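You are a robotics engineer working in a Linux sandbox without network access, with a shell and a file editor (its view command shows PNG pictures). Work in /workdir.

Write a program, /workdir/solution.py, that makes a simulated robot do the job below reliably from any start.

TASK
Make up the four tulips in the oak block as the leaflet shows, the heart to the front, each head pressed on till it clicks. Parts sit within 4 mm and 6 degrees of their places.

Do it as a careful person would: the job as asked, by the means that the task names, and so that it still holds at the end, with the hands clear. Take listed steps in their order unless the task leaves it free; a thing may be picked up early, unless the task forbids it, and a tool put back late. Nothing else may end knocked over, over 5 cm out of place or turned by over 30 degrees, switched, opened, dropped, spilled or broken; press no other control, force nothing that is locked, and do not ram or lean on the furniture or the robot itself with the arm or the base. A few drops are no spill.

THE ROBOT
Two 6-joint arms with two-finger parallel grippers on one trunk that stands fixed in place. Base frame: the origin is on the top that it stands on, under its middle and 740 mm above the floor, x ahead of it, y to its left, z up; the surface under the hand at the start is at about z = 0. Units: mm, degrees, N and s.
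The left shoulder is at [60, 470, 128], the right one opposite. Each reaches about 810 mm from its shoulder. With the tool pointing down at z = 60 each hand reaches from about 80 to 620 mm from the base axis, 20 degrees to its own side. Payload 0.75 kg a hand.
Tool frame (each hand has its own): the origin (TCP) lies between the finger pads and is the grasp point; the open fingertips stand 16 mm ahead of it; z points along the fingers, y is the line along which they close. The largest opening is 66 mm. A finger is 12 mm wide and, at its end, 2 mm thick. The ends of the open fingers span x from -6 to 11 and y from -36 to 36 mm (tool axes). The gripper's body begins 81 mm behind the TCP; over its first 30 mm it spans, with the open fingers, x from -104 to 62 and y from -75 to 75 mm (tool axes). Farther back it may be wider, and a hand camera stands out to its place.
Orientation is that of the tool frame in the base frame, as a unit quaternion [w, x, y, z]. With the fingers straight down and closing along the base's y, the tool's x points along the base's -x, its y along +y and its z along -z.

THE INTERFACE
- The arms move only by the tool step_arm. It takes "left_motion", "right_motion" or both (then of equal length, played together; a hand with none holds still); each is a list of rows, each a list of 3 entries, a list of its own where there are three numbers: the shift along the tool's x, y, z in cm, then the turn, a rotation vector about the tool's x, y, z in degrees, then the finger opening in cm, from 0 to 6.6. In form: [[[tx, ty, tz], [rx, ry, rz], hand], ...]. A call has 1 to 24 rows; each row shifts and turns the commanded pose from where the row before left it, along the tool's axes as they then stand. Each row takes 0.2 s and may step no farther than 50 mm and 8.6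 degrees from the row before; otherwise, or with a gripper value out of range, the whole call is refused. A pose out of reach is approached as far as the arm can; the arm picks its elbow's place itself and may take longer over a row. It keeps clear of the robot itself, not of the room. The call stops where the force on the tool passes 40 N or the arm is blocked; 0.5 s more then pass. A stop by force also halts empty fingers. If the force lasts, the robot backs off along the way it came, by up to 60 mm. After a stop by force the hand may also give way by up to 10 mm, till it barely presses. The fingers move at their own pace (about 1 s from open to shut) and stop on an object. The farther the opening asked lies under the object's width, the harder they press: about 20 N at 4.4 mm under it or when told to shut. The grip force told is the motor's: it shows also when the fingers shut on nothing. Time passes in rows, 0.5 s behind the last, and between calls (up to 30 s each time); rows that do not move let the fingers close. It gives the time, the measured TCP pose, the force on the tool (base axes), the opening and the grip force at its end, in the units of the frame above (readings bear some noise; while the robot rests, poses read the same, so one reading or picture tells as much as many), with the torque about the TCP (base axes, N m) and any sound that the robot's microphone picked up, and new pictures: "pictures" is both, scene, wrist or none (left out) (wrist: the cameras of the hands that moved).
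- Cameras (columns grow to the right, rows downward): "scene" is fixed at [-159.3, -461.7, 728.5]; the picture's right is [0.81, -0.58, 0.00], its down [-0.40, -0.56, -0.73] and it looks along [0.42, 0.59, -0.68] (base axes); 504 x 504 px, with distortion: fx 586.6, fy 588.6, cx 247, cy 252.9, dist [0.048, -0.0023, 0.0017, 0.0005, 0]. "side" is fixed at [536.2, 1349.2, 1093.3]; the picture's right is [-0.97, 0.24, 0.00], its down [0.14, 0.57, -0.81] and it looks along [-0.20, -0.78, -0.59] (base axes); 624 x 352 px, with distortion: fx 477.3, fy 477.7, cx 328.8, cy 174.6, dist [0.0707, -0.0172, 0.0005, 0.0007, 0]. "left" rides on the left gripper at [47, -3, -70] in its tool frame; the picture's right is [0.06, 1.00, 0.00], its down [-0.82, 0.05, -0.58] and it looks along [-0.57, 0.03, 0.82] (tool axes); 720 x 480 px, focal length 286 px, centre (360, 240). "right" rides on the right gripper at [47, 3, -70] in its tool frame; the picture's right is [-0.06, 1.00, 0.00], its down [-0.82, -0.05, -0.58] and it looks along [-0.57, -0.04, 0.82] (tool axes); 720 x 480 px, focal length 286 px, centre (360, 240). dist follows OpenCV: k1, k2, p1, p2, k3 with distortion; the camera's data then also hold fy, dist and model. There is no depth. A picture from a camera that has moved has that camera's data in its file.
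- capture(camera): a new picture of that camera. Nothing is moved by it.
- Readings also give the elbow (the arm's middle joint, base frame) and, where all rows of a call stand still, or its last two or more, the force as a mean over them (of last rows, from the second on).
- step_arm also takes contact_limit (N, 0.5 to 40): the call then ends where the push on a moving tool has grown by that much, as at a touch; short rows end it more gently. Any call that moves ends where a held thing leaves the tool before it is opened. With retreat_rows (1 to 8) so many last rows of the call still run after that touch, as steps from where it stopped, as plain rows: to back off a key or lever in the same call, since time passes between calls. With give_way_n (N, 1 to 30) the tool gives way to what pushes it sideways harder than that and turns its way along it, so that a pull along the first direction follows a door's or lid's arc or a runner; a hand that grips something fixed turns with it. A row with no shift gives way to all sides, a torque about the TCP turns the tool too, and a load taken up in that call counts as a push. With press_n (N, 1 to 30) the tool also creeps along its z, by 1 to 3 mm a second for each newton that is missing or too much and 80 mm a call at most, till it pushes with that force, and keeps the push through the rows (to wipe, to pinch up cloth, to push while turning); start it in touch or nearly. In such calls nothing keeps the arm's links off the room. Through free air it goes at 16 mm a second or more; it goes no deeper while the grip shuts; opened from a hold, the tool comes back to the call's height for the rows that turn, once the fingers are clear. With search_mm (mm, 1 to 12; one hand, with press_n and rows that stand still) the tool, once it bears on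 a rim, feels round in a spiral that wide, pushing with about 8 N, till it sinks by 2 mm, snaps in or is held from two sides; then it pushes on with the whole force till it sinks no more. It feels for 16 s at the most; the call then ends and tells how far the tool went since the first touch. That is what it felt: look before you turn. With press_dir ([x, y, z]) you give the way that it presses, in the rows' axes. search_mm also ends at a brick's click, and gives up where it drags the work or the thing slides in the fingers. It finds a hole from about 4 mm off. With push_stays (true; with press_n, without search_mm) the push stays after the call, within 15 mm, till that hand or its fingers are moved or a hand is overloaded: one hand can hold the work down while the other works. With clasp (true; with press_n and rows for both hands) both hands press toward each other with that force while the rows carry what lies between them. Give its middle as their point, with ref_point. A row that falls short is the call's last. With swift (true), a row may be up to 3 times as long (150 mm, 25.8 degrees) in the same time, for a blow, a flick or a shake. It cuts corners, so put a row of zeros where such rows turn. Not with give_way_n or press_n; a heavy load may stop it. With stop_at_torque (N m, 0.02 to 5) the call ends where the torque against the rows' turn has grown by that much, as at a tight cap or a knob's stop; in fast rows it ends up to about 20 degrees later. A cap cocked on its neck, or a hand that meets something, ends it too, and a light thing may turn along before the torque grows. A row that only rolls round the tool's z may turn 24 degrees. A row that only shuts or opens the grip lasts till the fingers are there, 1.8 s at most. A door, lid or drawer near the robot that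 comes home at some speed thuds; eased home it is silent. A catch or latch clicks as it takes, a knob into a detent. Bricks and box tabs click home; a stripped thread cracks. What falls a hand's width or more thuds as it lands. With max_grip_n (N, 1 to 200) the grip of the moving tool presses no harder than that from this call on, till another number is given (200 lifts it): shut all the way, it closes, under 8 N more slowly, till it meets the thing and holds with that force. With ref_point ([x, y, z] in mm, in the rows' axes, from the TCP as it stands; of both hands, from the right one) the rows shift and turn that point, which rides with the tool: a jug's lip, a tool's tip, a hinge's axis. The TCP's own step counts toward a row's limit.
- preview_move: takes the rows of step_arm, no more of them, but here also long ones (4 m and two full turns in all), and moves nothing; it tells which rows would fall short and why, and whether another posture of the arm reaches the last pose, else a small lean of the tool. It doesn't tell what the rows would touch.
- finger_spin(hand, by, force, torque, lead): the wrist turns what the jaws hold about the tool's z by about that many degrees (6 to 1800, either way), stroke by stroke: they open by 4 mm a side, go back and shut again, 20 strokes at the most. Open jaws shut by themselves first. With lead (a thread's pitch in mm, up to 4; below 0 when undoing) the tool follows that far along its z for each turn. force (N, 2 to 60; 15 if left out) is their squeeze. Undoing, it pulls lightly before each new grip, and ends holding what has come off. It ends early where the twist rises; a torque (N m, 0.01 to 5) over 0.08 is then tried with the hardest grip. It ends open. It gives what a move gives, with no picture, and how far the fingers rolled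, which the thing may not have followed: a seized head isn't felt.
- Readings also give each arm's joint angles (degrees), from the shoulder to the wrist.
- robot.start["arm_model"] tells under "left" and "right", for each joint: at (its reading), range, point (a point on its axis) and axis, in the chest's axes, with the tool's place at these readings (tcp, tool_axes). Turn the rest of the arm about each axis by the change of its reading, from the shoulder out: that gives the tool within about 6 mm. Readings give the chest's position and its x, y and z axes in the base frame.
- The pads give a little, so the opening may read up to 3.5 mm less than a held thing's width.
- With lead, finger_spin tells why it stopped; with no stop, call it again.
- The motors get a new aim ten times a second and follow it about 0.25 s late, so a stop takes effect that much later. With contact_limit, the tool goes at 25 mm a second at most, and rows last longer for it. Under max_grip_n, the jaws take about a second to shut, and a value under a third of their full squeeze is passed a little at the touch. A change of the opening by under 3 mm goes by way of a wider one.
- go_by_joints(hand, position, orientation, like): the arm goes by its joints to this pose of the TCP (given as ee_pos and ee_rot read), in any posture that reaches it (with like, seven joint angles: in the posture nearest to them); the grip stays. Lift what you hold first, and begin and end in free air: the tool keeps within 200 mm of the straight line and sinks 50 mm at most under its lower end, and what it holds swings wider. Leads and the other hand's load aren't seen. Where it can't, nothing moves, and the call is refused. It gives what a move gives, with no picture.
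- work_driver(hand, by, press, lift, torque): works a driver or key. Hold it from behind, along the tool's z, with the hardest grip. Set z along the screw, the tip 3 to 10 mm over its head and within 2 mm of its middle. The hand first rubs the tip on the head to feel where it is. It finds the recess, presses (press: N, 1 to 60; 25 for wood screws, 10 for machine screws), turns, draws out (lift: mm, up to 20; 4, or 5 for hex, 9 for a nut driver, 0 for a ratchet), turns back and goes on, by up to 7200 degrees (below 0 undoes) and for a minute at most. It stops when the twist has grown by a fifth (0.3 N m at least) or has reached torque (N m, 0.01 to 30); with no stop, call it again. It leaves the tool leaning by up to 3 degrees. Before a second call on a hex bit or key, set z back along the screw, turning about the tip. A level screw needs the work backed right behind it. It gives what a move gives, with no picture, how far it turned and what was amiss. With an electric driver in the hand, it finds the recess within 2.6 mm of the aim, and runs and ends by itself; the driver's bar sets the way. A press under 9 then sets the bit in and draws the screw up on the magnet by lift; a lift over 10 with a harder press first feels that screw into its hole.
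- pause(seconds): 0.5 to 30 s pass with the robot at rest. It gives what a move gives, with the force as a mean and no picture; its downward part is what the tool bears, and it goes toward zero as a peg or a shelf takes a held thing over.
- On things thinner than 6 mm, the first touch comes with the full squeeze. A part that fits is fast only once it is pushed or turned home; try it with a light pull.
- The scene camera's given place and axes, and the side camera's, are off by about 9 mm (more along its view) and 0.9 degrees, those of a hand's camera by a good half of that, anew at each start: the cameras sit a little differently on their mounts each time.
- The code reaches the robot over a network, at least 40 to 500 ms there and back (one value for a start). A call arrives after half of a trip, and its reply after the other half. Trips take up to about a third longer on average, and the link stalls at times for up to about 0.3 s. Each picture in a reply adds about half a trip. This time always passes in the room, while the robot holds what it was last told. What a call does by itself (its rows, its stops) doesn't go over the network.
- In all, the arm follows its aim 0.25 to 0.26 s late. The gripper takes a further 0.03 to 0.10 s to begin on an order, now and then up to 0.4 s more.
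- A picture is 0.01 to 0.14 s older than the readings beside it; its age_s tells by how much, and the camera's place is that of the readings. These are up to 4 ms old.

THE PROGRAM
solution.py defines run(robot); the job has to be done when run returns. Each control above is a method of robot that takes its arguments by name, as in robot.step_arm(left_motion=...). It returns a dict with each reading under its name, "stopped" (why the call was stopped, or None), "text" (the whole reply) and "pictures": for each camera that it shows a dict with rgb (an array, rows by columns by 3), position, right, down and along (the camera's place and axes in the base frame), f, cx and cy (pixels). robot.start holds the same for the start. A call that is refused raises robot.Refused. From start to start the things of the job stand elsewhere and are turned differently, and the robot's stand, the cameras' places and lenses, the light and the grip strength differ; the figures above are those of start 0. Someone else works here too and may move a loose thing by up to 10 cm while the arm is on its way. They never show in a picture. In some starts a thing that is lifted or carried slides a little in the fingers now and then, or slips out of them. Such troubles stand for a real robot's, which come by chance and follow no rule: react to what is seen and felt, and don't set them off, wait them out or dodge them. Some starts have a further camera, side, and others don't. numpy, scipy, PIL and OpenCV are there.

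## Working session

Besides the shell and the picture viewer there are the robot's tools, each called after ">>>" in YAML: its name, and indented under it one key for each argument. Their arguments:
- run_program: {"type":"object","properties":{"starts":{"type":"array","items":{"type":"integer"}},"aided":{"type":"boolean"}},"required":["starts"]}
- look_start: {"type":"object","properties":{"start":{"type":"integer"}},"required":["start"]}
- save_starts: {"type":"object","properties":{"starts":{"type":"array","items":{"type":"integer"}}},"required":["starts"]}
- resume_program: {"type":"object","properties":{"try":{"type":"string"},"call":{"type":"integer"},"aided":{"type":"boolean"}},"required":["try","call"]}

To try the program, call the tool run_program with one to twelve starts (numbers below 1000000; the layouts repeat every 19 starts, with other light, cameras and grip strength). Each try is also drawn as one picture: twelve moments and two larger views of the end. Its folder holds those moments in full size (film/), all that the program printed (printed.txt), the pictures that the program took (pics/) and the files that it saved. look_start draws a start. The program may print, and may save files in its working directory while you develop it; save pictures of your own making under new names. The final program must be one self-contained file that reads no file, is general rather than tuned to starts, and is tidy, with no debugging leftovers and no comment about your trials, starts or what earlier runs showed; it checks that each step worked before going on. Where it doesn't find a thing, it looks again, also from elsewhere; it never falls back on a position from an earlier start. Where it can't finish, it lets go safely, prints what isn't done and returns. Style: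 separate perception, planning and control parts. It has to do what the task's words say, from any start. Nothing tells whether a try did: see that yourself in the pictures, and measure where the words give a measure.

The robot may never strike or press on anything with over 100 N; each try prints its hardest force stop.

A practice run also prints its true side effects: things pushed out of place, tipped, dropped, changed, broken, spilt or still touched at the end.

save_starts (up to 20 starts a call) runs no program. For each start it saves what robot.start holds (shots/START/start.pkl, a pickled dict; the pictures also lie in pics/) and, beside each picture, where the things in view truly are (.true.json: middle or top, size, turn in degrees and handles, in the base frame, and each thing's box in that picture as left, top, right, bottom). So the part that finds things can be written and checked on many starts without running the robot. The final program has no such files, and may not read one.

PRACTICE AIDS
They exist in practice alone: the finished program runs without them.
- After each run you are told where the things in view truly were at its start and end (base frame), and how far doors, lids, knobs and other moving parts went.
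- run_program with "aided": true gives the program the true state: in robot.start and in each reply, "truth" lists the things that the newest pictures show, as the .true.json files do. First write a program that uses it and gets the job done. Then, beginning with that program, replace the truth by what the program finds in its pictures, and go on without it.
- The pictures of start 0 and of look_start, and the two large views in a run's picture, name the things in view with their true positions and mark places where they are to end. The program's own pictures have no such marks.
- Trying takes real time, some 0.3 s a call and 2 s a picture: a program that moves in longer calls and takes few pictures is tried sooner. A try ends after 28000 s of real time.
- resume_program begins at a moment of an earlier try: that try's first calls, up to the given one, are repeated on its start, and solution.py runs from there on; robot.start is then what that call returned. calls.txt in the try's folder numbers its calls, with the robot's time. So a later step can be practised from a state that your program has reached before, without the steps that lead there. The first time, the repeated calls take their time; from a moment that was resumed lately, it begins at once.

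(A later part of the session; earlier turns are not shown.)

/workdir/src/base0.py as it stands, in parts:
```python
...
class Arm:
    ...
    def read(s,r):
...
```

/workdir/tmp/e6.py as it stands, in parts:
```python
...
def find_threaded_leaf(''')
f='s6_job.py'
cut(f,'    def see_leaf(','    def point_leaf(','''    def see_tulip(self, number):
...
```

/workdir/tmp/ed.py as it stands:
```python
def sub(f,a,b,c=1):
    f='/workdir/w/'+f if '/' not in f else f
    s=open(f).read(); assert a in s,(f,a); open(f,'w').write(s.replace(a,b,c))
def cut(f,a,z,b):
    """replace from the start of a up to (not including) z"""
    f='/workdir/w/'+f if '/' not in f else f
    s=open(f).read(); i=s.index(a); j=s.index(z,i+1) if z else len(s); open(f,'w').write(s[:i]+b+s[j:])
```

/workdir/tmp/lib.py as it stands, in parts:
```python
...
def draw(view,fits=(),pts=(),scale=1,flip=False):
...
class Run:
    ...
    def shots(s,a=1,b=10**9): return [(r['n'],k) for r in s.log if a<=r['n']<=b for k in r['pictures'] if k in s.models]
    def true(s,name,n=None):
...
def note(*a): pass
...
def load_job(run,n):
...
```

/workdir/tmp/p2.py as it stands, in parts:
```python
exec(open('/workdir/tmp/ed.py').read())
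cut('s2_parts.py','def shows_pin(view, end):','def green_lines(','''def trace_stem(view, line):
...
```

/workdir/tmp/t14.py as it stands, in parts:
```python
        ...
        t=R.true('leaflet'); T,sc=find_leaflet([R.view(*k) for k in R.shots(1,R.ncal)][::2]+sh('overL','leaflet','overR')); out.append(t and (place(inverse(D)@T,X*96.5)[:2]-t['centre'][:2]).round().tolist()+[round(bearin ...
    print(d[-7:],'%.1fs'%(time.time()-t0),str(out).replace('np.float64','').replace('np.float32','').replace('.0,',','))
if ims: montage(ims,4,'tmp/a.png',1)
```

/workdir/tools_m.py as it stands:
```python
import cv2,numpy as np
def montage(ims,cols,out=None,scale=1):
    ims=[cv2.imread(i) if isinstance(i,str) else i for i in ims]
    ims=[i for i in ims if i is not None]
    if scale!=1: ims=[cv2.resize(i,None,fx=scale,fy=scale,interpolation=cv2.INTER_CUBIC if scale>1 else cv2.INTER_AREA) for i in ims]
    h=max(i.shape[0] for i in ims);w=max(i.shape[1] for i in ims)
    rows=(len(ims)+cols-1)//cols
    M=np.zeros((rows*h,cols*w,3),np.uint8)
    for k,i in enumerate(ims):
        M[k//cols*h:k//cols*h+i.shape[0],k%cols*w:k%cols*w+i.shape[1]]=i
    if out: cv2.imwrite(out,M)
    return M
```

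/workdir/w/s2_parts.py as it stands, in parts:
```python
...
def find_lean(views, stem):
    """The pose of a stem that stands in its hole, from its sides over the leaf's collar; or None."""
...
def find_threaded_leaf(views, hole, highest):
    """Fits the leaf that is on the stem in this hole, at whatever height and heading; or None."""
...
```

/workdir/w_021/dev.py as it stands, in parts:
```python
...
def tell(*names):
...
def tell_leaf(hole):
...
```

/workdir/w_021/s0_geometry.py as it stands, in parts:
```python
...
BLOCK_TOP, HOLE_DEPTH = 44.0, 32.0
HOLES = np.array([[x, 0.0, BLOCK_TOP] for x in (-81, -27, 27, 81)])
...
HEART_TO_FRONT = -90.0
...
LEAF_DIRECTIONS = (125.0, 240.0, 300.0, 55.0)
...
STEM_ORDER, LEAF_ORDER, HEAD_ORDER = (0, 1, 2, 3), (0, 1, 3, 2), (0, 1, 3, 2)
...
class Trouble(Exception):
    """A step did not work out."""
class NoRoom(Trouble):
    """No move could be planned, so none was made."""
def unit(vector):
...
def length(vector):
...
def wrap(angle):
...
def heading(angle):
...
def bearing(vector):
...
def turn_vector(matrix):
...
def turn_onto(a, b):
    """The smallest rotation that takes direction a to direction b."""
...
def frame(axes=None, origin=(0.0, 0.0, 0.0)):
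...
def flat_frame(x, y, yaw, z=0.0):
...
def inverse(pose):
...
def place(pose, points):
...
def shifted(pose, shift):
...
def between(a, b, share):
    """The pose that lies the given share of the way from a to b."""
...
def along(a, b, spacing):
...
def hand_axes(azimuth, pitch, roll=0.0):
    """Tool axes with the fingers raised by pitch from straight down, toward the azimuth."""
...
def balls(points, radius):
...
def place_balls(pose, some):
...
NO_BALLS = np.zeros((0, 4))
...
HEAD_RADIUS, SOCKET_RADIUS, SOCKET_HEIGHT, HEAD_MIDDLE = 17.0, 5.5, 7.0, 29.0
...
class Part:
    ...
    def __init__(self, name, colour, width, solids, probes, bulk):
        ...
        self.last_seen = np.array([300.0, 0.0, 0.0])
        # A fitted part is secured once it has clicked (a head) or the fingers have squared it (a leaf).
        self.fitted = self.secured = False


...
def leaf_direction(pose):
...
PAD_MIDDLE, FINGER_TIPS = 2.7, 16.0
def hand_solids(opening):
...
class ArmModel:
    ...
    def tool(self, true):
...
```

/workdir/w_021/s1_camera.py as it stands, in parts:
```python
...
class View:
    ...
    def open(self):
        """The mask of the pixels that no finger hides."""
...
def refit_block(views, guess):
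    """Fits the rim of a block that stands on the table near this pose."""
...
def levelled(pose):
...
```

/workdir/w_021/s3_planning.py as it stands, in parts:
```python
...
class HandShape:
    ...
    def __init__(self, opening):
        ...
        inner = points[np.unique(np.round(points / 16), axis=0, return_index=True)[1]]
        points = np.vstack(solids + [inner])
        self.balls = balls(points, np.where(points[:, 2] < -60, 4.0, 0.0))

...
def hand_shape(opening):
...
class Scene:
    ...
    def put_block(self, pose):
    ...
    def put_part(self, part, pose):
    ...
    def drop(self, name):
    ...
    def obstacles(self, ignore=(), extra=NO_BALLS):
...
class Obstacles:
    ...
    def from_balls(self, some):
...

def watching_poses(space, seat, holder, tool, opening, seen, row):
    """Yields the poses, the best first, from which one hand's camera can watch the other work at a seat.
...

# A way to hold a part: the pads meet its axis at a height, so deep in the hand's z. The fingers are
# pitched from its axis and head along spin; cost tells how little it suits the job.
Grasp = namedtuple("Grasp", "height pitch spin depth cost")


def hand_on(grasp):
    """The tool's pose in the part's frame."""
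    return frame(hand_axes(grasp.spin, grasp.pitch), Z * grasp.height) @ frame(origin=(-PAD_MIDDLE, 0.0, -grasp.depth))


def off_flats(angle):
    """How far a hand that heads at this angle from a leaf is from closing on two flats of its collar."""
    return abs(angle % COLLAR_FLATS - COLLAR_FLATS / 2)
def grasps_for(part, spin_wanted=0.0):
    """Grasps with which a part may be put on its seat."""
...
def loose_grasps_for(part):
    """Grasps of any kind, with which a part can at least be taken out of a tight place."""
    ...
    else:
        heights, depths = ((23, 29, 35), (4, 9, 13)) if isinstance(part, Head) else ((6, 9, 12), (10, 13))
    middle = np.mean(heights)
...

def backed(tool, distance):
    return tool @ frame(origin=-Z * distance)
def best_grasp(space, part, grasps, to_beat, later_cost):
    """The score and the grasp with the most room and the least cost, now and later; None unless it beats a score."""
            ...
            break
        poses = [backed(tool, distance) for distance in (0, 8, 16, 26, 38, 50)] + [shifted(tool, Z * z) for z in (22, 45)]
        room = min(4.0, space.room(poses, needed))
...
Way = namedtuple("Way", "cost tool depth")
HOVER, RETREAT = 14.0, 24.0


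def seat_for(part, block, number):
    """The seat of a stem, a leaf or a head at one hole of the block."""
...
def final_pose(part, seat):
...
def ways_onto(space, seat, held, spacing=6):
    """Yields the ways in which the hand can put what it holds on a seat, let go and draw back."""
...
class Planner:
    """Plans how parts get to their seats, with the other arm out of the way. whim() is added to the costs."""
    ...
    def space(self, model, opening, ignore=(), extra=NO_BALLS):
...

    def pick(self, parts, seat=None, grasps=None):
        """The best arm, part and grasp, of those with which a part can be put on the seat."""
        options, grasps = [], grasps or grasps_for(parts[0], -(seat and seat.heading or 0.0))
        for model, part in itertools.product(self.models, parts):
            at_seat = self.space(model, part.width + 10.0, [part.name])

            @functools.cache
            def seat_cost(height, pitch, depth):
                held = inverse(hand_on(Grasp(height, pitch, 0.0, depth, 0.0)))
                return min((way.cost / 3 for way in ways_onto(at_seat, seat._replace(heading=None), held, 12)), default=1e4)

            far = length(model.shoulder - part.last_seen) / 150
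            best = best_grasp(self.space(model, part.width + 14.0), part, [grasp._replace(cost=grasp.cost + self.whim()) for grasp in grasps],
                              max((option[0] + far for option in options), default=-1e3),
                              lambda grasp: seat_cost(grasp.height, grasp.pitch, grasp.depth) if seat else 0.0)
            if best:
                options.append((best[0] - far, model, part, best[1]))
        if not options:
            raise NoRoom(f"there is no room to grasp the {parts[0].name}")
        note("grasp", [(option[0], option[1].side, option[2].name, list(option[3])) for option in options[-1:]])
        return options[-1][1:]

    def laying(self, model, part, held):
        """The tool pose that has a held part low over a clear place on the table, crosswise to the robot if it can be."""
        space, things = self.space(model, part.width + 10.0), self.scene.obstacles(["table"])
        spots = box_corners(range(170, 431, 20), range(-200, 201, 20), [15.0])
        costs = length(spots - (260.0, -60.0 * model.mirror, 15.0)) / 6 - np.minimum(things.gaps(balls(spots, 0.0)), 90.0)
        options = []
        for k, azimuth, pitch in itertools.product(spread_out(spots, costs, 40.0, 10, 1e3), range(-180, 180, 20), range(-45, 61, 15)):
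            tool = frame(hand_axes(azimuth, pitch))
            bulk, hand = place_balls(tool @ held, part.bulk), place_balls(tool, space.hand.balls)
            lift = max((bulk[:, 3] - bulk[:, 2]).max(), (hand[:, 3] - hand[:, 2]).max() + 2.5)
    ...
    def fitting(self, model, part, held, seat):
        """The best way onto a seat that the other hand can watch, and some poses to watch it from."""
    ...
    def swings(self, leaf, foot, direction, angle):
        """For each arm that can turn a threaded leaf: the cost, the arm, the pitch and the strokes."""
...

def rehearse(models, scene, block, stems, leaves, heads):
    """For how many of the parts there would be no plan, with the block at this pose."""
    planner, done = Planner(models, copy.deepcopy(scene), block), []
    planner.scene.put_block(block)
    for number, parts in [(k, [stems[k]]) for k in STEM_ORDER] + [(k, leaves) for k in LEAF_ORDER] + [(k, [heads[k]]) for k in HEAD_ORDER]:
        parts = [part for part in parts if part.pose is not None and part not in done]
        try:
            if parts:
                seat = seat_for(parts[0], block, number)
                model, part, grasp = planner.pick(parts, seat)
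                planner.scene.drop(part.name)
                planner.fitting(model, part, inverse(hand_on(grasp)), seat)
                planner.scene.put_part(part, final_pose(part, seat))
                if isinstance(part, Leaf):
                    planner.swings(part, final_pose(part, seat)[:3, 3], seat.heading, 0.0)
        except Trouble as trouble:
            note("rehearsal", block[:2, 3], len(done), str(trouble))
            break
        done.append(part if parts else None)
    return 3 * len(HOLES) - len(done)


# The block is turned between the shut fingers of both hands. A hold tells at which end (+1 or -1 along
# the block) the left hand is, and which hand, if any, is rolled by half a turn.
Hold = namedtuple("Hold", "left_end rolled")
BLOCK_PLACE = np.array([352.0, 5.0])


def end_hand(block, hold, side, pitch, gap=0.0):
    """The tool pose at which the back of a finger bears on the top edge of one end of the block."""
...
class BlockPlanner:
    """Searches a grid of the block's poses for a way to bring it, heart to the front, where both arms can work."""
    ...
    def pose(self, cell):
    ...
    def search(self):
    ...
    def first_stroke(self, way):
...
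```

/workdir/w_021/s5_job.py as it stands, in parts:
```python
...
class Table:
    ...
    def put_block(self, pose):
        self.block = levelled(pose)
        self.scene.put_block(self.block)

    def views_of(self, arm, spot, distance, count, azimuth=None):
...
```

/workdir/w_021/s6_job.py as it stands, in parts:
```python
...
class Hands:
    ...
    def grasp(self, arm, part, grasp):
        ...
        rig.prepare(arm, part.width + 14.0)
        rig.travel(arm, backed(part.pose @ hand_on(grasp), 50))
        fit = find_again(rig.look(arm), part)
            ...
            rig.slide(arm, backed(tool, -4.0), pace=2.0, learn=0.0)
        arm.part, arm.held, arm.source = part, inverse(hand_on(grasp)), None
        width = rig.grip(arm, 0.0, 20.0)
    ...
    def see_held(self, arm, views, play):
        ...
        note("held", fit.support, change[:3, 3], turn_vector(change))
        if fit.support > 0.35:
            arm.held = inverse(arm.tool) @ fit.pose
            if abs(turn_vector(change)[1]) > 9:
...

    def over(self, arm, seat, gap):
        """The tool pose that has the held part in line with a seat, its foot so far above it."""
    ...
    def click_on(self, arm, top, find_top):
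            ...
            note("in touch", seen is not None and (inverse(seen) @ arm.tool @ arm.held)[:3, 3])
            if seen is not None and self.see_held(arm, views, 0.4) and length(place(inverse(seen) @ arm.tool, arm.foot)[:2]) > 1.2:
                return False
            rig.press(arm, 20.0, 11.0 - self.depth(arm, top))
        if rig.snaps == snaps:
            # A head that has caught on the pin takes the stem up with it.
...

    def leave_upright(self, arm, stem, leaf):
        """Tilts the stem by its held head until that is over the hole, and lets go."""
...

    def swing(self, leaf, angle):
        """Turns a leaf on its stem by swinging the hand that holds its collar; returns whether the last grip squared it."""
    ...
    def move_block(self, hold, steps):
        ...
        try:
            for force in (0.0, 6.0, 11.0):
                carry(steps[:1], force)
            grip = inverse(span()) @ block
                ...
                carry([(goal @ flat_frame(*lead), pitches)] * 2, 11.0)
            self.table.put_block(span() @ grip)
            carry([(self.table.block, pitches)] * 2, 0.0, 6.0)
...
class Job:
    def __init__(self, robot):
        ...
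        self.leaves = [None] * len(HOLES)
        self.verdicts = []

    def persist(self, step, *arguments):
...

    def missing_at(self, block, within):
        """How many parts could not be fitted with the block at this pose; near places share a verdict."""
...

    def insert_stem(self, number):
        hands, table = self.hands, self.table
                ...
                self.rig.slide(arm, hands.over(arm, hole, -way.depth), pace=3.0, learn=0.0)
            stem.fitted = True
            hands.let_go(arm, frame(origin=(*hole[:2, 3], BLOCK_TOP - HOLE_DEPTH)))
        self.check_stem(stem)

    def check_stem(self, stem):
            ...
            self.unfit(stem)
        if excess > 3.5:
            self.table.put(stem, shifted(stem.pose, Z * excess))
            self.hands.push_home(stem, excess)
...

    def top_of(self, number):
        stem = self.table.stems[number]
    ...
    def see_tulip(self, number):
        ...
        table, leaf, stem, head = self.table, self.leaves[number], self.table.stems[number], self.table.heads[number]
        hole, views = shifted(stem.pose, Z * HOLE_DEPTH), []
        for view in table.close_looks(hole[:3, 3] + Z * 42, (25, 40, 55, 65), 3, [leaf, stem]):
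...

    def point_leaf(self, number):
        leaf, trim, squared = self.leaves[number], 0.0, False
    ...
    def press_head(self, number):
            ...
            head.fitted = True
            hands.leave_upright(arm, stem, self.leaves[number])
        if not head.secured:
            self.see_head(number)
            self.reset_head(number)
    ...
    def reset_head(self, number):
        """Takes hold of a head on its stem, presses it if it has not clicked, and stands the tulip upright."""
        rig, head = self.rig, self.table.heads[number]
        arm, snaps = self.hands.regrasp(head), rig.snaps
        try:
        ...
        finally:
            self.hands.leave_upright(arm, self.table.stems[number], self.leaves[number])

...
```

```bash
cd /workdir && cat > tmp/p3.py <<'E'
exec(open('/workdir/tmp/ed.py').read())
J='s6_job.py'
# B
cut(J,'        if fit.support > 0.35:\n            arm.held = inverse(arm.tool) @ fit.pose','    def over(self','''        # It takes a plain sight to believe that the part has jumped since it was seen a moment ago.
        seen = fit.support > (0.65 if play < 1 and length(fit.pose[:3, 3] - place(arm.tool, arm.foot)) > 3 else 0.35)
        if seen:
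            arm.held = inverse(arm.tool) @ fit.pose
            if abs(turn_vector(change)[1]) > 9:
                arm.source = None
                raise Trouble(f"the {arm.part.name} has turned in the fingers")
        return seen

''')
# C
sub(J,'''            if seen is not None and self.see_held(arm, views, 0.4) and length(place(inverse(seen) @ arm.tool, arm.foot)[:2]) > 1.2:
                return False
            rig.press(arm, 20.0, 11.0 - self.depth(arm, top))
''','''            if seen is None or not self.see_held(arm, views, 0.4) or length(place(inverse(seen) @ arm.tool, arm.foot)[:2]) < 1.2:
                rig.press(arm, 20.0, 11.0 - self.depth(arm, top))
''')
# F
sub('s5_job.py','''        self.block = levelled(pose)
        self.scene.put_block(self.block)
''','''        """Notes the block's pose; what is fitted to it has moved along."""
        before, self.block = self.block, levelled(pose)
        self.scene.put_block(self.block)
        for part in self.stems + self.leaves + self.heads:
            if part.fitted and part.pose is not None:
                self.put(part, self.block @ inverse(before) @ part.pose)
''')
cut(J,'    def leave_upright(self','    def swing(self','''    def leave_upright(self, arm, stem, leaf, foot):
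        """Tilts the stem by its held head until that is over the stem's foot, and lets go."""
        try:
            if arm.holds:
                # The leaf's weight tends to tip the stem its way.
                bias = -heading(leaf_direction(leaf.pose))
                lean, about = place(arm.tool, arm.foot) - foot, frame(origin=foot)
                note("upright", lean)
                self.rig.settle(arm, about @ frame(turn_onto(lean, Z * lean[2] + bias)) @ inverse(about) @ arm.tool, 0.7, arm.foot)
        finally:
            self.let_go(arm, shifted(stem.pose, Z * stem.shoulder))

''')
sub(J,"            hands.leave_upright(arm, stem, self.leaves[number])\n","            hands.leave_upright(arm, stem, self.leaves[number], stem.pose[:3, 3])\n")
cut(J,'        rig, head = self.rig, self.table.heads[number]\n        arm, snaps = self.hands.regrasp(head)','        try:\n            if not head.secured','''        rig, stem, head = self.rig, self.table.stems[number], self.table.heads[number]
        lean = head.pose[:3, 3] - stem.pose[:3, 3]
        arm, snaps = self.hands.regrasp(head), rig.snaps
        foot = place(arm.tool, arm.foot) - lean
''')
sub(J,"self.hands.leave_upright(arm, self.table.stems[number], self.leaves[number])","self.hands.leave_upright(arm, stem, self.leaves[number], foot)")
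cut(J,'        hole, views = shifted(stem.pose, Z * HOLE_DEPTH), []','    def point_leaf','''        views = []
        for view in table.close_looks(place(table.block, HOLES[number] + Z * 42), (25, 40, 55, 65), 3, [leaf, stem]):
            views.append(view)
            if len(views) >= 3:
                block = refit_block(views, table.block)
                table.put_block(block.pose if block.support > 0.15 else table.block)
                leaning = find_lean(views, stem) if head.fitted else stem.pose
                fit = None if leaning is None else find_threaded_leaf(views, shifted(stem.pose, Z * HOLE_DEPTH), stem.size - HOLE_DEPTH)
                if fit:
                    table.put(leaf, fit.pose)
                    if head.fitted:
                        table.put(head, leaning @ frame(origin=Z * stem.shoulder))
                        note("lean", leaning[:2, 2] * (stem.shoulder + HEAD_MIDDLE))
                        tell(head.colour + " tulip head", "oak block")
                    error = wrap(bearing(table.block[:3, 0]) + LEAF_DIRECTIONS[number] - leaf_direction(fit.pose))
                    note("leaf", number, error, fit.support, leaf_direction(fit.pose), block.support, bearing(block.pose[:3, 0]), fit.pose)
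                    tell_leaf(stem.pose)
                    return error
        if leaf.secured or head.fitted:
            raise Trouble(f"tulip {number + 1} is not to be seen")
        self.leaves[number] = None
        self.unfit(leaf)

''')
sub(J,'''            stem.fitted = True
            hands.let_go(arm, frame(origin=(*hole[:2, 3], BLOCK_TOP - HOLE_DEPTH)))
''','''            table.put_block(shifted(table.block, hole[:3, 3] - seat.pose[:3, 3]))
            stem.fitted = True
            hands.let_go(arm, final_pose(stem, seat_for(stem, table.block, number)))
''')
# E recovery
cut(J,'        if excess > 3.5:\n            self.table.put(stem','    def top_of','''        if abs(excess) > 15.0 and stem.secured or 3.5 < excess < 9.0 and stem.secured or excess < -15.0:
            pass
''' if False else '''        if excess < -15.0 or excess > 4.5 and stem.secured:
            # It is another stem than it was taken for, or it is upside down.
            self.hands.pull_out(stem)
            self.unfit(stem)
        if excess > 3.5 and not stem.secured:
            self.table.put(stem, shifted(stem.pose, Z * excess))
            self.hands.push_home(stem, excess)
            stem.secured = True
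            raise Trouble(f"the {stem.name} stood too high")

''')
sub(J,'''    def leave_upright(self''','''    def pull_out(self, stem):
        """Takes a stem out of its hole and lays it down."""
        arm = self.regrasp(stem, HOLE_DEPTH + 12.0)
        stem.fitted = stem.secured = False
        self.rig.slide(arm, shifted(arm.tool, Z * (HOLE_DEPTH + 15.0)), pace=4.0, learn=0.0)
        self.put_down(arm)

    def leave_upright(self''')
sub('s0_geometry.py',"        # A fitted part is secured once it has clicked (a head) or the fingers have squared it (a leaf).\n","        # A fitted part is secured once it has been pushed home (a stem), squared by the fingers (a leaf) or has clicked (a head).\n")
# G carry
cut(J,'        try:\n            for force in (0.0, 6.0, 11.0):','            self.table.put_block(span() @ grip)','''        try:
            squeeze = max(10.0 - self.setbacks, 7.0)
            for force in (0.0, squeeze / 2, squeeze):
                carry(steps[:1], force)
            grip, lead = inverse(span()) @ block, np.zeros(3)
            note("squeezed", grip, rig.left.force, rig.right.force, rig.left.tool[:3, 3], rig.right.tool[:3, 3])
            for (start, before), (goal, pitches) in zip(steps, steps[1:]):
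                shares, within = (1 / 3, 2 / 3, 1.0), 1.0 if goal is steps[-1][0] else 1.6
                # The block lags behind the hands' commands, so these lead it.
                for _ in range(4):
                    carry([(shifted(between(start, goal, share), lead * (1, 1, 0)) @ flat_frame(0, 0, lead[2]),
                            np.add(before, np.subtract(pitches, before) * share)) for share in shares], squeeze)
                    reached, shares = span() @ grip, (1.0, 1.0)
                    lag = np.r_[goal[:2, 3] - reached[:2, 3], bearing((inverse(reached) @ goal)[:3, 0])]
                    note("lag", lag, lead, rig.left.force, rig.right.force)
                    lead = np.clip(lead + 0.6 * lag, (-14.0, -14.0, -7.0), (14.0, 14.0, 7.0))
                    if length(lag * (0.3, 0.3, 1.0)) < within:
                        break
''')
# H
sub('s3_planning.py',"        points = np.vstack(solids + [inner])\n","""        tips = [along(a, b, 4.0) for solid in solids[:4:2] for a, b in ((solid[0], solid[2]), (solid[1], solid[3]))]
        points = np.vstack(solids + tips + [inner])
""")
E
python3 tmp/p3.py && python3 - <<'E'
import sys; sys.path.insert(0,'/workdir/tmp')
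from lib import *
print(hand_solids(20)[0]); print(len(hand_shape(20).balls)); b=hand_shape(20).balls; print(b[(b[:,2]>-12)&(b[:,1]>0)])
E
```

```text
[[ -2.5  10.   16. ]
 [ -2.5  12.   16. ]
 [  8.   10.   16. ]
 [  8.   12.   16. ]
 [-19.   13.  -36. ]
 [-19.   31.  -36. ]
 [ 20.   13.  -36. ]
 [ 20.   31.  -36. ]]
375
[[ -2.5   10.    16.     0.  ]
 [ -2.5   12.    16.     0.  ]
 [  8.    10.    16.     0.  ]
 [  8.    12.    16.     0.  ]
 [ -2.5   10.    16.     0.  ]
 [  1.    10.    16.     0.  ]
 [  4.5   10.    16.     0.  ]
 [  8.    10.    16.     0.  ]
 [ -2.5   12.    16.     0.  ]
 [  1.    12.    16.     0.  ]
 [  4.5   12.    16.     0.  ]
 [  8.    12.    16.     0.  ]
 [-10.75  11.5  -10.     0.  ]
 [ -5.5   11.5  -10.     0.  ]
 [  5.    17.    -1.33   0.  ]
 [ -2.5   10.    16.     0.  ]
 [  8.75  11.5  -10.     0.  ]]
```

```bash
cd /workdir && cat > tmp/p4.py <<'E'
exec(open('/workdir/tmp/ed.py').read())
sub('s3_planning.py',"        tips = [along(a, b, 4.0) for solid in solids[:4:2] for a, b in ((solid[0], solid[2]), (solid[1], solid[3]))]\n",
"""        tips = [along(solid[a], solid[b], 6.0)[1:5] for solid in solids[:4:2] for a, b in ((0, 2), (1, 3), (0, 4), (1, 5), (2, 6), (3, 7))]
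""")
cut('s3_planning.py','def rehearse(','# The block is turned between','''def rehearse(models, scene, block, stems, leaves, heads):
    """How much would be amiss with the block at this pose: 1 for each part that has to be shifted first, 3 if it has no plan."""
    planner, done, amiss = Planner(models, copy.deepcopy(scene), block), [], 0
    planner.scene.put_block(block)
    for number, parts in [(k, [stems[k]]) for k in STEM_ORDER] + [(k, leaves) for k in LEAF_ORDER] + [(k, [heads[k]]) for k in HEAD_ORDER]:
        parts = [part for part in parts if part.pose is not None and part not in done]
        if not parts:
            continue
        part, seat = parts[0], seat_for(parts[0], block, number)
        try:
            try:
                model, part, grasp = planner.pick(parts, seat)
                planner.scene.drop(part.name)
                planner.fitting(model, part, inverse(hand_on(grasp)), seat)
            except NoRoom as trouble:
                note("rehearsal", block[:2, 3], len(done), str(trouble))
                amiss += 1
                part = planner.pick(parts, grasps=loose_grasps_for(part))[1]
            if isinstance(part, Leaf):
                planner.swings(part, final_pose(part, seat)[:3, 3], seat.heading, 0.0)
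        except NoRoom as trouble:
            note("rehearsal", block[:2, 3], len(done), str(trouble))
            amiss += 2
        planner.scene.put_part(part, final_pose(part, seat))
        done.append(part)
    return amiss


''')
E
python3 tmp/p4.py; cd tmp; cat > g1.py <<'E'
from lib import *
import lib
def nt(*a):
    if a[0]=='rehearsal': print('   ',a[2:],round(time.time()-t0))
lib.note=nt
job=load_job(sys.argv[1],int(sys.argv[2])); T=job.table
for p in T.stems+T.leaves+T.heads: print(p.name,None if p.pose is None else (p.pose[:3,3].round(0),p.pose[:3,2].round(1),p.pose[:3,0].round(1)))
print({k:(v[0][:3,3].round(0),round(bearing(v[0][:3,0]))) for k,v in T.scene.boxes.items() if k in('board','rest','block','leaflet')})
for a in sys.argv[3:]:
    x,y=map(float,a.split(',')); t0=time.time(); print(x,y,rehearse(job.rig.models,T.scene,flat_frame(x,y,-90),T.stems,T.leaves,T.heads),round(time.time()-t0))
E
(python3 g1.py 021_start10 88 310,90 286,102 346,114 > g1a.txt 2>&1 & python3 g1.py 021_start8 124 376,4 > g1b.txt 2>&1; wait; cat g1a.txt g1b.txt)
```

```text
161 mm stem (array([253., 257.,  20.]), array([1., 0., 0.]), array([ 0., -0., -1.]))
211 mm stem (array([227., 337.,  20.]), array([1., 0., 0.]), array([ 0., -0., -1.]))
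186 mm stem (array([238., 377.,  21.]), array([1., 0., 0.]), array([ 0., -0., -1.]))
136 mm stem (array([265., 297.,  20.]), array([1., 0., 0.]), array([ 0., -0., -1.]))
leaf 1 (array([ 329., -139.,   11.]), array([0.1, 0. , 1. ]), array([ 1. ,  0.2, -0.1]))
leaf 2 (array([353., -52.,  16.]), array([-1. , -0.2,  0.2]), array([-0.1, -0.7, -0.7]))
leaf 3 (array([ 393., -122.,   11.]), array([0.1, 0. , 1. ]), array([ 1. ,  0.2, -0.1]))
leaf 4 (array([425., -87.,   9.]), array([-0.6,  0.8, -0.2]), array([-0.1,  0.1,  1. ]))
pink head (array([ 203., -173.,   13.]), array([-0., -0.,  1.]), array([1., 0., 0.]))
white head (array([249., -94.,  13.]), array([ 0., -0.,  1.]), array([ 1.,  0., -0.]))
yellow head (array([ 185., -110.,   11.]), array([0., 0., 1.]), array([ 1., -0., -0.]))
red head (array([ 266., -156.,   10.]), array([-0., -0.,  1.]), array([1. , 0.1, 0. ]))
{'leaflet': (array([588., 173., 101.]), 1), 'block': (array([286., 114.,   0.]), -124), 'rest': (array([329., 318.,  -0.]), 1), 'board': (array([ 289., -116.,    1.]), 15)}
    (7, 'there is no room to grasp the leaf 4') 44
    (7, 'there is no room to grasp the leaf 4') 44
310.0 90.0 3 57
    (7, 'there is no room to grasp the leaf 4') 46
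    (7, 'there is no room to grasp the leaf 4') 47
286.0 102.0 3 61
    (5, 'there is no room to grasp the leaf 1') 36
    (7, 'there is no room to grasp the leaf 4') 50
    (7, 'there is no room to grasp the leaf 4') 51
346.0 114.0 4 71
161 mm stem (array([165., 101.,  20.]), array([ 1. , -0.2,  0. ]), array([ 0.1,  0.2, -1. ]))
211 mm stem (array([158., 185.,  20.]), array([ 1. , -0.2,  0. ]), array([ 0. ,  0.2, -1. ]))
186 mm stem (array([178., 221.,  20.]), array([ 1. , -0.2,  0. ]), array([ 0. ,  0.2, -1. ]))
136 mm stem (array([186., 138.,  20.]), array([ 1. , -0.2,  0. ]), array([ 0. ,  0.2, -1. ]))
leaf 1 (array([ 455., -321.,   20.]), array([0.4, 0.9, 0.1]), array([-0.9,  0.4, -0.1]))
leaf 2 (array([ 381., -340.,   19.]), array([0.1, 1. , 0.1]), array([-1. ,  0.1,  0. ]))
leaf 3 (array([ 392., -247.,   13.]), array([ 0., -0.,  1.]), array([ 0.9, -0.4, -0. ]))
leaf 4 (array([ 439., -353.,   19.]), array([0.2, 1. , 0.2]), array([-0.8,  0.3, -0.5]))
pink head (array([ 246., -263.,   15.]), array([-0., -0.,  1.]), array([ 1. , -0.1, -0. ]))
white head (array([ 329., -223.,   14.]), array([-0., -0.,  1.]), array([ 1. , -0.1, -0. ]))
yellow head (array([ 268., -201.,   12.]), array([-0., -0.,  1.]), array([1. , 0.1, 0. ]))
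red head (array([ 306., -285.,   13.]), array([ 0., -0.,  1.]), array([ 1. , -0.1, -0. ]))
{'leaflet': (array([623.,  87., 101.]), 4), 'block': (array([268., -44.,   0.]), 13), 'rest': (array([254., 144.,  -1.]), -12), 'board': (array([ 350., -265.,    3.]), -19)}
376.0 4.0 0 47
```

```bash
cd /workdir/tmp; cat > v1.py <<'E'
from lib import *
ims=[]
for d,a in (('021_start10',88),('021_start8',124)):
    R=Run(d); g=[s for s in R.shots(1,a) if s[1]=='right'][-3:]; ims.append(np.hstack([draw(R.view(*s),flip=True)[:, 60:660] for s in g]))
cv2.imwrite('o.png',np.vstack(ims))
E
python3 v1.py
```

```text
(no output)
```

View /workdir/tmp/o.png

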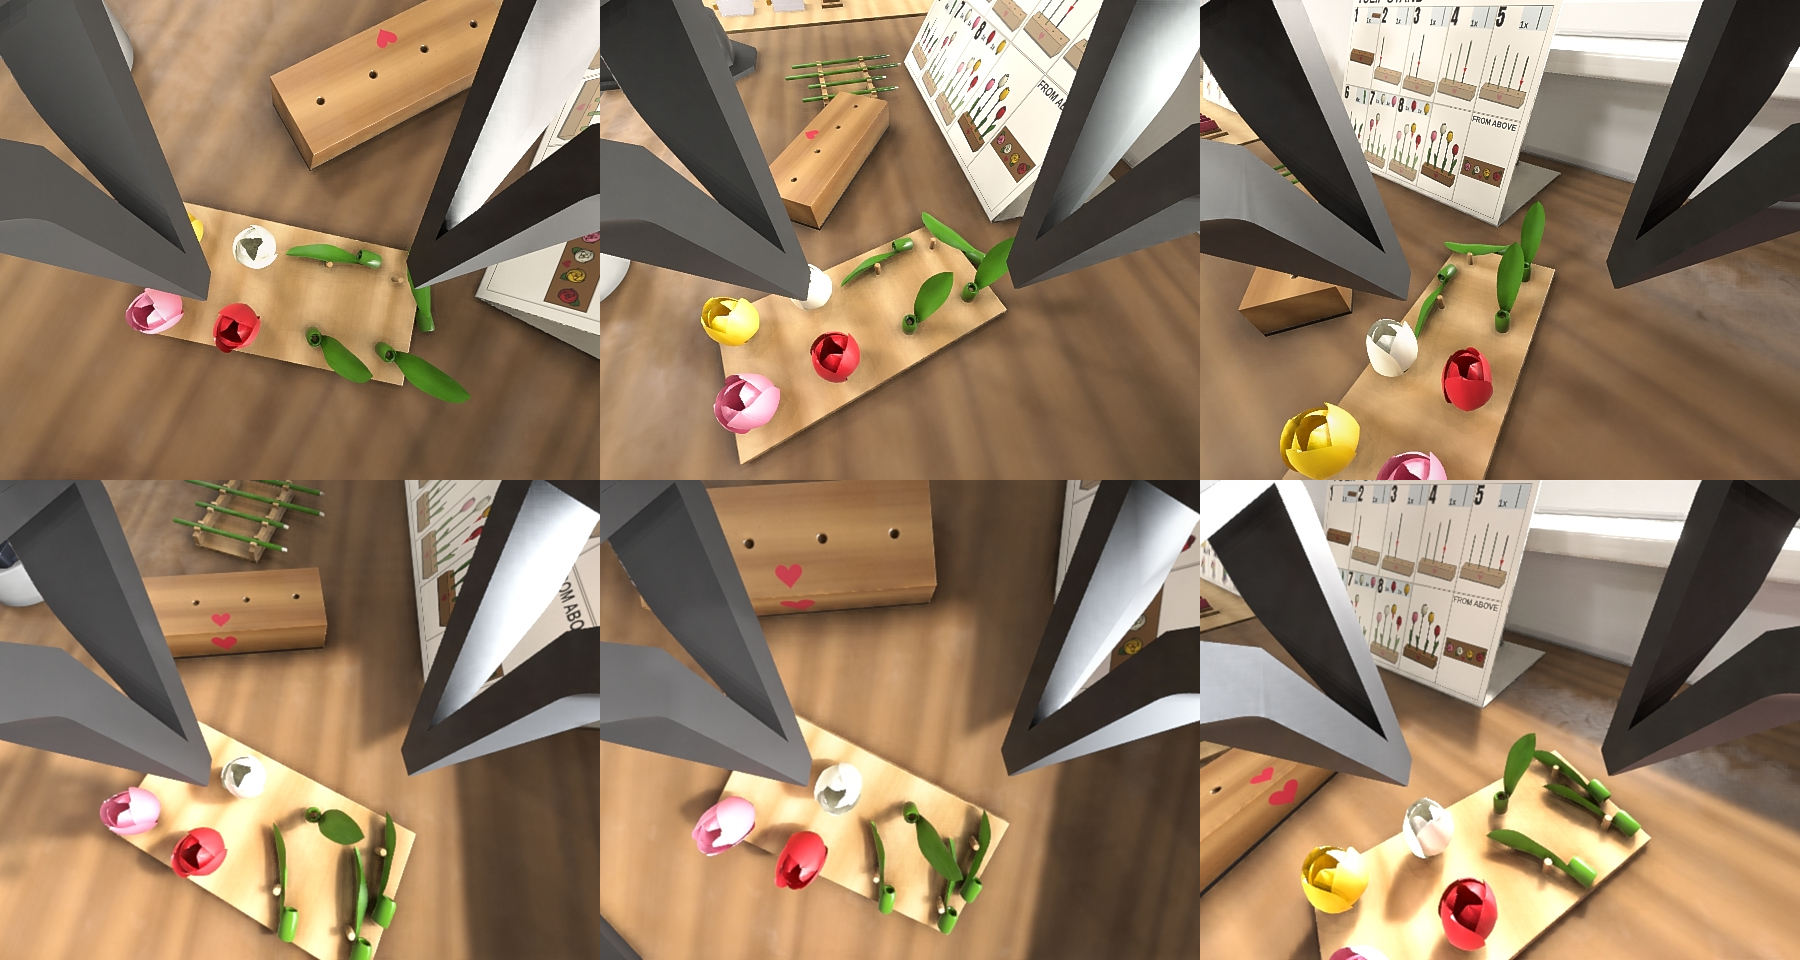

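```bash
cd /workdir; ls shots | tr '\n' ' '; cat tmp/dry.py | head -80; python3 - <<'E'
import glob,json
for s in sorted(map(int,[d.split('/')[-1] for d in glob.glob('shots/*')])):
    T={}
    for f in glob.glob(f'shots/{s}/**/*.true.json',recursive=True):
        j=json.load(open(f)); j=j if isinstance(j,list) else j.get('things',j)
        for t in j:
            if 'leaf' in t['name'] and 'leaflet' not in t['name'] or 'head' in t['name']: T[tuple(t.get('centre') or t.get('middle'))]=t
    print(s,s%19,[(t['name'][:1],[round(x) for x in k],t.get('tilt')) for k,t in sorted(T.items()) if (t.get('tilt') or 0)>20])
E
```

```text
0 1 10 11 12 13 14 15 16 17 18 2 3 4 5 6 7 8 9 # kinematic dry run of the whole job with the true layouts
exec(open('/workdir/tmp/lib.py').read())
LAY=pickle.load(open('/workdir/tmp/lay3.pkl','rb'))
LAY[14].append(dict(name='leaflet',centre=[580,110,133],yaw=-90))
LAY[16]+= [dict(name='leaflet',centre=[580,110,133],yaw=-90),dict(name='peg board',centre=[263,-238,13],yaw=-99),dict(name='stem rest',centre=[287,229,12],yaw=-53)]
class Fake: pass
V=int(os.environ.get('V',0)); STAT={}
def note(*a):
    if V>1 or (V and a[0] in('grasp','way','watch','swing','stroke','block')) or a[0]=='SETBACK': print('   ',*[x if not isinstance(x,np.ndarray) or x.shape!=(4,4) else x[:3,3] for x in a])
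def tell(*a): pass
tell_leaf=checkpoint=tell
def true_job(st):
    f=Fake(); f.start=pickle.load(open(f'/workdir/shots/{st}/start.pkl','rb')); job=Job(f); T=job.table; T.scene.drop('unseen')
    by=lambda n:[t for t in LAY[st] if t['name']==n]
    b=by('oak block')[0]; T.put_block(flat_frame(*b['centre'][:2],b['yaw']))
    for s,nm in zip(T.stems,('short','longest','long','shortest')):
        for t in by(nm+' stem'): T.put(s,frame(turn_onto(Z,heading(t['yaw']+90)),t['centre'])@frame(origin=-Z*s.size/2))
    for t in by('stem rest'):
        rest=flat_frame(*t['centre'][:2],t['yaw']+90); T.scene.put_box('rest',rest,(45,75,6))
        for side in(1,-1): T.scene.put_box(f"rail {side}", rest @ frame(origin=X * REST_RAILS * side), (4.0, 75, REST_TOP), rim=True)
    for t in by('peg board'):
        board=flat_frame(*t['centre'][:2],t['yaw']+90); T.scene.put_box('board',board,(*BOARD_HALF,BOARD_TOP),rim=True)
        T.scene.balls["pegs"] = balls(place(board, np.vstack([PEGS + Z * z for z in (2, 6, 10, PEG_TOP - BOARD_TOP - 2)])), 2.8)
        T.scene.put_box("beyond the board", frame(origin=(300, board[1, 3] - 460, 0)), (500, 300, 45))
    for h in T.heads:
        for t in by(h.colour+' tulip head'): T.put(h,frame(origin=(*t['centre'][:2],10)))
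    for k,(l,t) in enumerate(zip(T.leaves,by('tulip leaf'))):
        if t['tilt']<20: T.put(l,flat_frame(*t['centre'][:2],t['yaw']+90,10)@frame(origin=-X*11.5))
        else: T.put(l,flat_frame(*t['centre'][:2],t['yaw']+90,t['centre'][2]+1)@frame(turn(Y*t['tilt'])@turn(Z*(30 if k%2 else -30)))@frame(origin=(-11.5,0,-41)))
    for t in by('leaflet')[:1]:
        lf=flat_frame(*t['centre'][:2],t['yaw']+90)@frame(origin=-X*96.5)
        T.scene.put_box("leaflet", lf @ frame(turn(Y * LEAFLET_LEAN)) @ frame(origin=(70, 0, LEAFLET_HEIGHT / 2)), (73, LEAFLET_HALF + 5, LEAFLET_HEIGHT / 2 + 5), rim=True)
        T.scene.put_box("leaflet's foot", lf @ frame(origin=X * (LEAFLET_DEPTH + 60) / 2), (LEAFLET_DEPTH / 2 - 25, LEAFLET_HALF + 5, 100))
    return job
def stat(k,v): STAT.setdefault(k,[]).append(v)
def _follow(s,arm,path,learn=0): arm.read=np.array(path[-1]); arm.aim=arm.read.copy(); stat('rows',len(path)+8)
def _carry(s,poses,forces):
    for arm in s.arms: arm.read=[s.joints_for(arm,p) for p in poses[arm]][-1]
def _grip(s,arm,opening,force=200.):
    arm.opening=opening; arm.width=opening if opening or arm.part is None else arm.part.width; return arm.width
Rig.follow=_follow; Rig.carry=_carry; Rig.grip=_grip; Rig.look=lambda s,*a:[]; Rig.send=lambda s,*a,**k:None
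Rig.nudge=lambda s,arm,pose,*a,**k:s.follow(arm,[s.joints_for(arm,pose)])
def _press(s,arm,most,deepest=0): s.snaps+=1; return True
Rig.press=_press
find_again=lambda v,part:Fit(part.pose,[],1.0)
Table.seek_block=lambda s,arm:None; Table.survey=lambda s:None
Hands.see_held=lambda *a,**k:True
find_hole=lambda views,guess:guess
find_stem_top=lambda views,stem:stem.pose@frame(origin=Z*stem.size)
_cl=Table.close_looks
def _close(s,target,pitches,count,ignore):
    L=list(_cl(s,target,pitches,count,ignore)); stat('views '+type(ignore[0]).__name__,len(L)); return L
Table.close_looks=_close
stem_excess=lambda v,s:0.0; holes_agree=lambda *a:True; find_shoulder=lambda v,stem:stem.pose@frame(origin=Z*stem.shoulder); STEM_NAMES=[0]*4; find_lean=lambda v,stem:stem.pose@frame(turn(Y*(0 if stem.name in _seen else 2 if _seen.add(stem.name) is None else 0)))
refit_block=lambda views,guess:Fit(guess,[],1.0)
fit_part=lambda views,part,pose,*a:Fit(pose,[],1.0)
_rng=np.random.default_rng(1); _seen=set()
def _thr(views,hole,highest):
    leaf=min((l for l in JOB.table.leaves if l.fitted),key=lambda l:length(l.pose[:3,3]-hole[:3,3]))
    if leaf.name in _seen: return Fit(leaf.pose,[],1.0)
    _seen.add(leaf.name); return Fit(leaf.pose@flat_frame(0,0,_rng.uniform(-90,90)),[],1.0)
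find_threaded_leaf=_thr
_bring=Hands.bring
def _b(s,arm,seat):
    way,w=_bring(s,arm,seat); w=list(itertools.islice(w,3)); stat('watch',len(w)); stat('depth',round(seat.most-way.depth)); stat('arm',arm.side[0]); return way,iter(w)
Hands.bring=_b
def dry(st,block=None,clear=False):
    global JOB; STAT.clear(); _seen.clear(); t0=time.process_time(); JOB=job=true_job(st); res='ok'
    if block is not None: job.table.put_block(flat_frame(*block))
    for name,step,*a in list(job.steps())[2 if block is not None else 0:]:
        if V: print(' ',name)
        try: job.persist(step,*a)
        except Trouble as e: res=f'FAILED {name}: {e}'; break
    print(st,res,job.table.block[:2,3].round(),'cpu %.0f'%(time.process_time()-t0),'rows',sum(STAT.pop('rows',[])),' '.join(k.split()[-1]+':'+(',' if k=='depth' else '').join(map(str,v)) for k,v in STAT.items()),flush=True)
if __name__=='__main__':
    for a in sys.argv[1:]:
        a=[float(x) for x in a.split(',')]; dry(int(a[0]),a[1:] or None)
0 0 [('t', [430, -183, 14], 78)]
1 1 [('t', [378, -249, 14], 73)]
2 2 [('t', [414, -188, 17], 76)]
3 3 [('t', [302, -95, 6], 81)]
4 4 [('t', [445, -140, 16], 74), ('t', [529, -112, 6], 81)]
5 5 [('t', [385, -283, 12], 67)]
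6 6 [('t', [322, -171, 18], 78)]
7 7 []
8 8 [('t', [377, -299, 20], 85), ('t', [442, -311, 18], 79), ('t', [463, -279, 19], 83)]
9 9 [('t', [378, -200, 14], 81)]
10 10 [('t', [315, -64, 17], 77), ('t', [403, -51, 13], 103)]
11 11 []
12 12 []
13 13 [('t', [297, -232, 16], 75), ('t', [306, -293, 15], 73)]
14 14 []
15 15 [('t', [363, -155, 9], 109)]
16 16 [('t', [307, -268, 19], 80), ('t', [308, -218, 17], 76), ('t', [400, -235, 11], 92)]
17 17 [('t', [420, -157, 15], 81)]
18 18 [('t', [297, -37, 16], 77), ('t', [364, -117, 14], 70)]
```

```bash
cd /workdir && cat > tmp/p5.py <<'E'
exec(open('/workdir/tmp/ed.py').read())
P='s3_planning.py'; J='s6_job.py'
cut(P,'# A way to hold a part: the pads meet','def off_flats','''# A way to hold a part: the pads meet its axis at a height, so deep in the hand's z. The fingers are
# pitched from its axis and head along spin; cost tells how little it suits the job. A hand that comes
# so far aside wedges one finger in beside the part, and draws it to the middle as the fingers close.
Grasp = namedtuple("Grasp", "height pitch spin depth cost aside", defaults=[0.0])


def hand_on(grasp):
    """The tool's pose in the part's frame."""
    return frame(hand_axes(grasp.spin, grasp.pitch), Z * grasp.height) @ frame(origin=(-PAD_MIDDLE, grasp.aside, -grasp.depth))


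''')
cut(P,'        heights, depths = ((23, 29, 35)','def backed','''        heights, depths = ((23, 29, 35), (4, 9, 13)) if isinstance(part, Head) else ((3, 6, 9, 12), (10, 13))
    middle, wedging = np.mean(heights), 7.0 + 0.15 * part.width
    return [Grasp(h, p, s, d, abs(h / middle - 1.0) * 2 + d / 5 + abs(a) / 3, a)
            for h, p, s, d, a in itertools.product(heights, range(0, 181, 15), np.arange(-180.0, 180.0, 11.25), depths,
                                                   (0.0, 5.0, -5.0, wedging, -wedging))]


''')
cut(P,'    def pick(self, parts, seat=None, grasps=None):','    def laying(','''    def pick(self, parts, seat=None, grasps=None):
        """The best arm, part and grasp, of those with which a part can be put on the seat."""
        options, grasps = [], grasps or grasps_for(parts[0], -(seat and seat.heading or 0.0))
        give = 0.2 * any(grasp.aside for grasp in grasps)
        for model, part in itertools.product(self.models, parts):
            at_seat = self.space(model, part.width + 10.0, [part.name])
            others = Obstacles([], self.scene.obstacles([part.name, "block", "board", "pegs"]).balls)

            @functools.cache
            def seat_cost(height, pitch, depth):
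                held = inverse(hand_on(Grasp(height, pitch, 0.0, depth, 0.0)))
                return min((way.cost / 3 for way in ways_onto(at_seat, seat._replace(heading=None), held, 12)), default=1e4)

            def later_cost(grasp):
                eye = (backed(part.pose @ hand_on(grasp), APPROACH) @ model.mount)[:3, 3]
                hidden = hidden_share(eye, place(part.pose, part.probes[:, :3]), others)
                return 5.0 * hidden + (seat_cost(grasp.height, grasp.pitch, grasp.depth) if seat else 0.0)

            far = length(model.shoulder - part.last_seen) / 150
            itself = place_balls(part.pose, part.bulk) - (0.0, 0.0, 0.0, give * part.width)
            best = best_grasp(self.space(model, part.width + 14.0, [part.name], itself), part,
                              [grasp._replace(cost=grasp.cost + self.whim()) for grasp in grasps],
                              max((option[0] + far for option in options), default=-1e3), later_cost)
            if best:
                options.append((best[0] - far, model, part, best[1]))
        if not options:
            raise NoRoom(f"there is no room to grasp the {parts[0].name}")
        note("grasp", [(option[0], option[1].side, option[2].name, list(option[3])) for option in options[-1:]])
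        return options[-1][1:]

''')
sub(P,'def watching_poses(','''def hidden_share(eye, points, obstacles):
    """The share of these points that balls hide from a camera."""
    sights = np.linspace(points + unit(eye - points) * 10.0, eye, 20)
    return (obstacles.from_balls(balls(sights.reshape(-1, 3), 0.0)).reshape(len(sights), -1).min(0) < 4.0).mean()


def watching_poses(''')
sub(P,"for distance in (0, 8, 16, 26, 38, 50)]","for distance in (0, 8, 16, 26, 38, APPROACH)]")
sub(P,"HOVER, RETREAT = 14.0, 24.0\n","APPROACH, HOVER, RETREAT = 50.0, 14.0, 24.0\n")
sub(J,"rig.travel(arm, backed(part.pose @ hand_on(grasp), 50))","rig.travel(arm, backed(part.pose @ hand_on(grasp), APPROACH))")
sub(J,"part, inverse(hand_on(grasp)), None","part, inverse(hand_on(grasp._replace(aside=0.0))), None")
# turn_block
cut(J,'    def missing_at(self','    def insert_stem','''    def amiss_at(self, block, within):
        """How much a rehearsal finds amiss with the block at this pose; near places share a verdict."""
        table = self.table
        if all(length(spot - block[:2, 3]) > within for spot, _ in self.verdicts):
            self.verdicts.append((block[:2, 3], rehearse(self.rig.models, table.scene, block, table.stems, table.leaves, table.heads)))
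        return min(self.verdicts, key=lambda verdict: length(verdict[0] - block[:2, 3]))[1]

    def turn_block(self):
        """Brings the block, heart to the front, to a place where all the parts can be fitted."""
        rig, table = self.rig, self.table
        for stroke in range(8):
            rig.prepare(rig.right)
            table.seek_block(rig.right)
            askew = abs(wrap(bearing(table.block[:3, 0]) - HEART_TO_FRONT))
            note("block", table.block, askew)
            tell("oak block")
            if self.site is not None and askew < 3.5 and length(table.block[:2, 3] - self.site) < 8.0:
                return
            if askew < 2.0 + 0.2 * stroke and (stroke > 5 or self.amiss_at(table.block, 2.0) <= self.bearable + stroke // 3):
                self.site = table.block[:2, 3]
                return
            spaces = [rig.space(arm, 0.0, ignore=["block"], other=NO_BALLS) for arm in rig.arms]
            planner, ways = BlockPlanner(spaces, rig.scene.obstacles(["block", "table"]), table.block), []
            while len(ways) < 6 and all(amiss > self.bearable + len(ways) // 3 for amiss, _ in ways):
                planner.shunned = [spot for spot, amiss in self.verdicts if amiss > self.bearable]
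                way = planner.search()
                ways.append((self.amiss_at(planner.pose(way[-1][0]), 8.0), way))
            self.bearable, way = min(ways, key=lambda pair: pair[0])
            note("stroke", self.bearable, len(way), planner.pose(way[-1][0]))
            self.hands.move_block(*planner.first_stroke(way))
        raise Trouble("the block could not be turned")

''')
sub(J,"        self.verdicts = []\n","        # Rehearsals' verdicts on places for the block, the best that was to be had, and the place settled for.\n        self.verdicts, self.bearable, self.site = [], 0, None\n")
E
python3 tmp/p5.py; cd tmp; sed -i "s/if a\[0\]=='rehearsal'.*/if a[0]=='rehearsal' or a[0]=='grasp' and 'leaf' in a[1][0][2]: print('   ',a[1:] if a[0]=='grasp' else a[2:],round(time.time()-t0))/; s/^for p in T.stems.*//" g1.py; (python3 g1.py 021_start10 88 310,90 > g1a.txt 2>&1 & python3 g1.py 021_start8 124 376,4 > g1b.txt 2>&1; wait; cat g1a.txt g1b.txt | sed 's/np.float64//g')
```

```text
{'leaflet': (array([588., 173., 101.]), 1), 'block': (array([286., 114.,   0.]), -124), 'rest': (array([329., 318.,  -0.]), 1), 'board': (array([ 289., -116.,    1.]), 15)}
    ([((-10.618212607946731), 'right', 'leaf 2', [11, 73, (-52.5), 12, (3.0672619047619047), 0.0])],) 28
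    ([((-13.784028795260134), 'right', 'leaf 3', [9, 38, (0.0), 12, (4.328571428571429), 0.0])],) 40
    ([((-4.943524433771092), 'right', 'leaf 1', [11, 38, (172.5), 9, (3.674404761904762), 0.0])],) 50
    (7, 'there is no room to grasp the leaf 4') 52
    ([((-8.529688473702848), 'right', 'leaf 4', [3, 150, (-180.0), 13, (5.466666666666667), -5.0])],) 55
310.0 90.0 1 69
{'leaflet': (array([623.,  87., 101.]), 4), 'block': (array([268., -44.,   0.]), 13), 'rest': (array([254., 144.,  -1.]), -12), 'board': (array([ 350., -265.,    3.]), -19)}
    ([((-1.8365297189672565), 'right', 'leaf 1', [9, 66, (-67.5), 12, (1.5922619047619047), 0.0])],) 18
    ([((-3.5539603455133744), 'right', 'leaf 3', [9, 51, (-180.0), 12, (2.4), 0.0])],) 27
    ([((-3.769161783868705), 'right', 'leaf 4', [7, 73, (-60.0), 12, (3.4130952380952375), 0.0])],) 40
    ([((-5.482003244005519), 'right', 'leaf 2', [9, 80, (-90.0), 12, (4.2214285714285715), 0.0])],) 46
376.0 4.0 0 53
```

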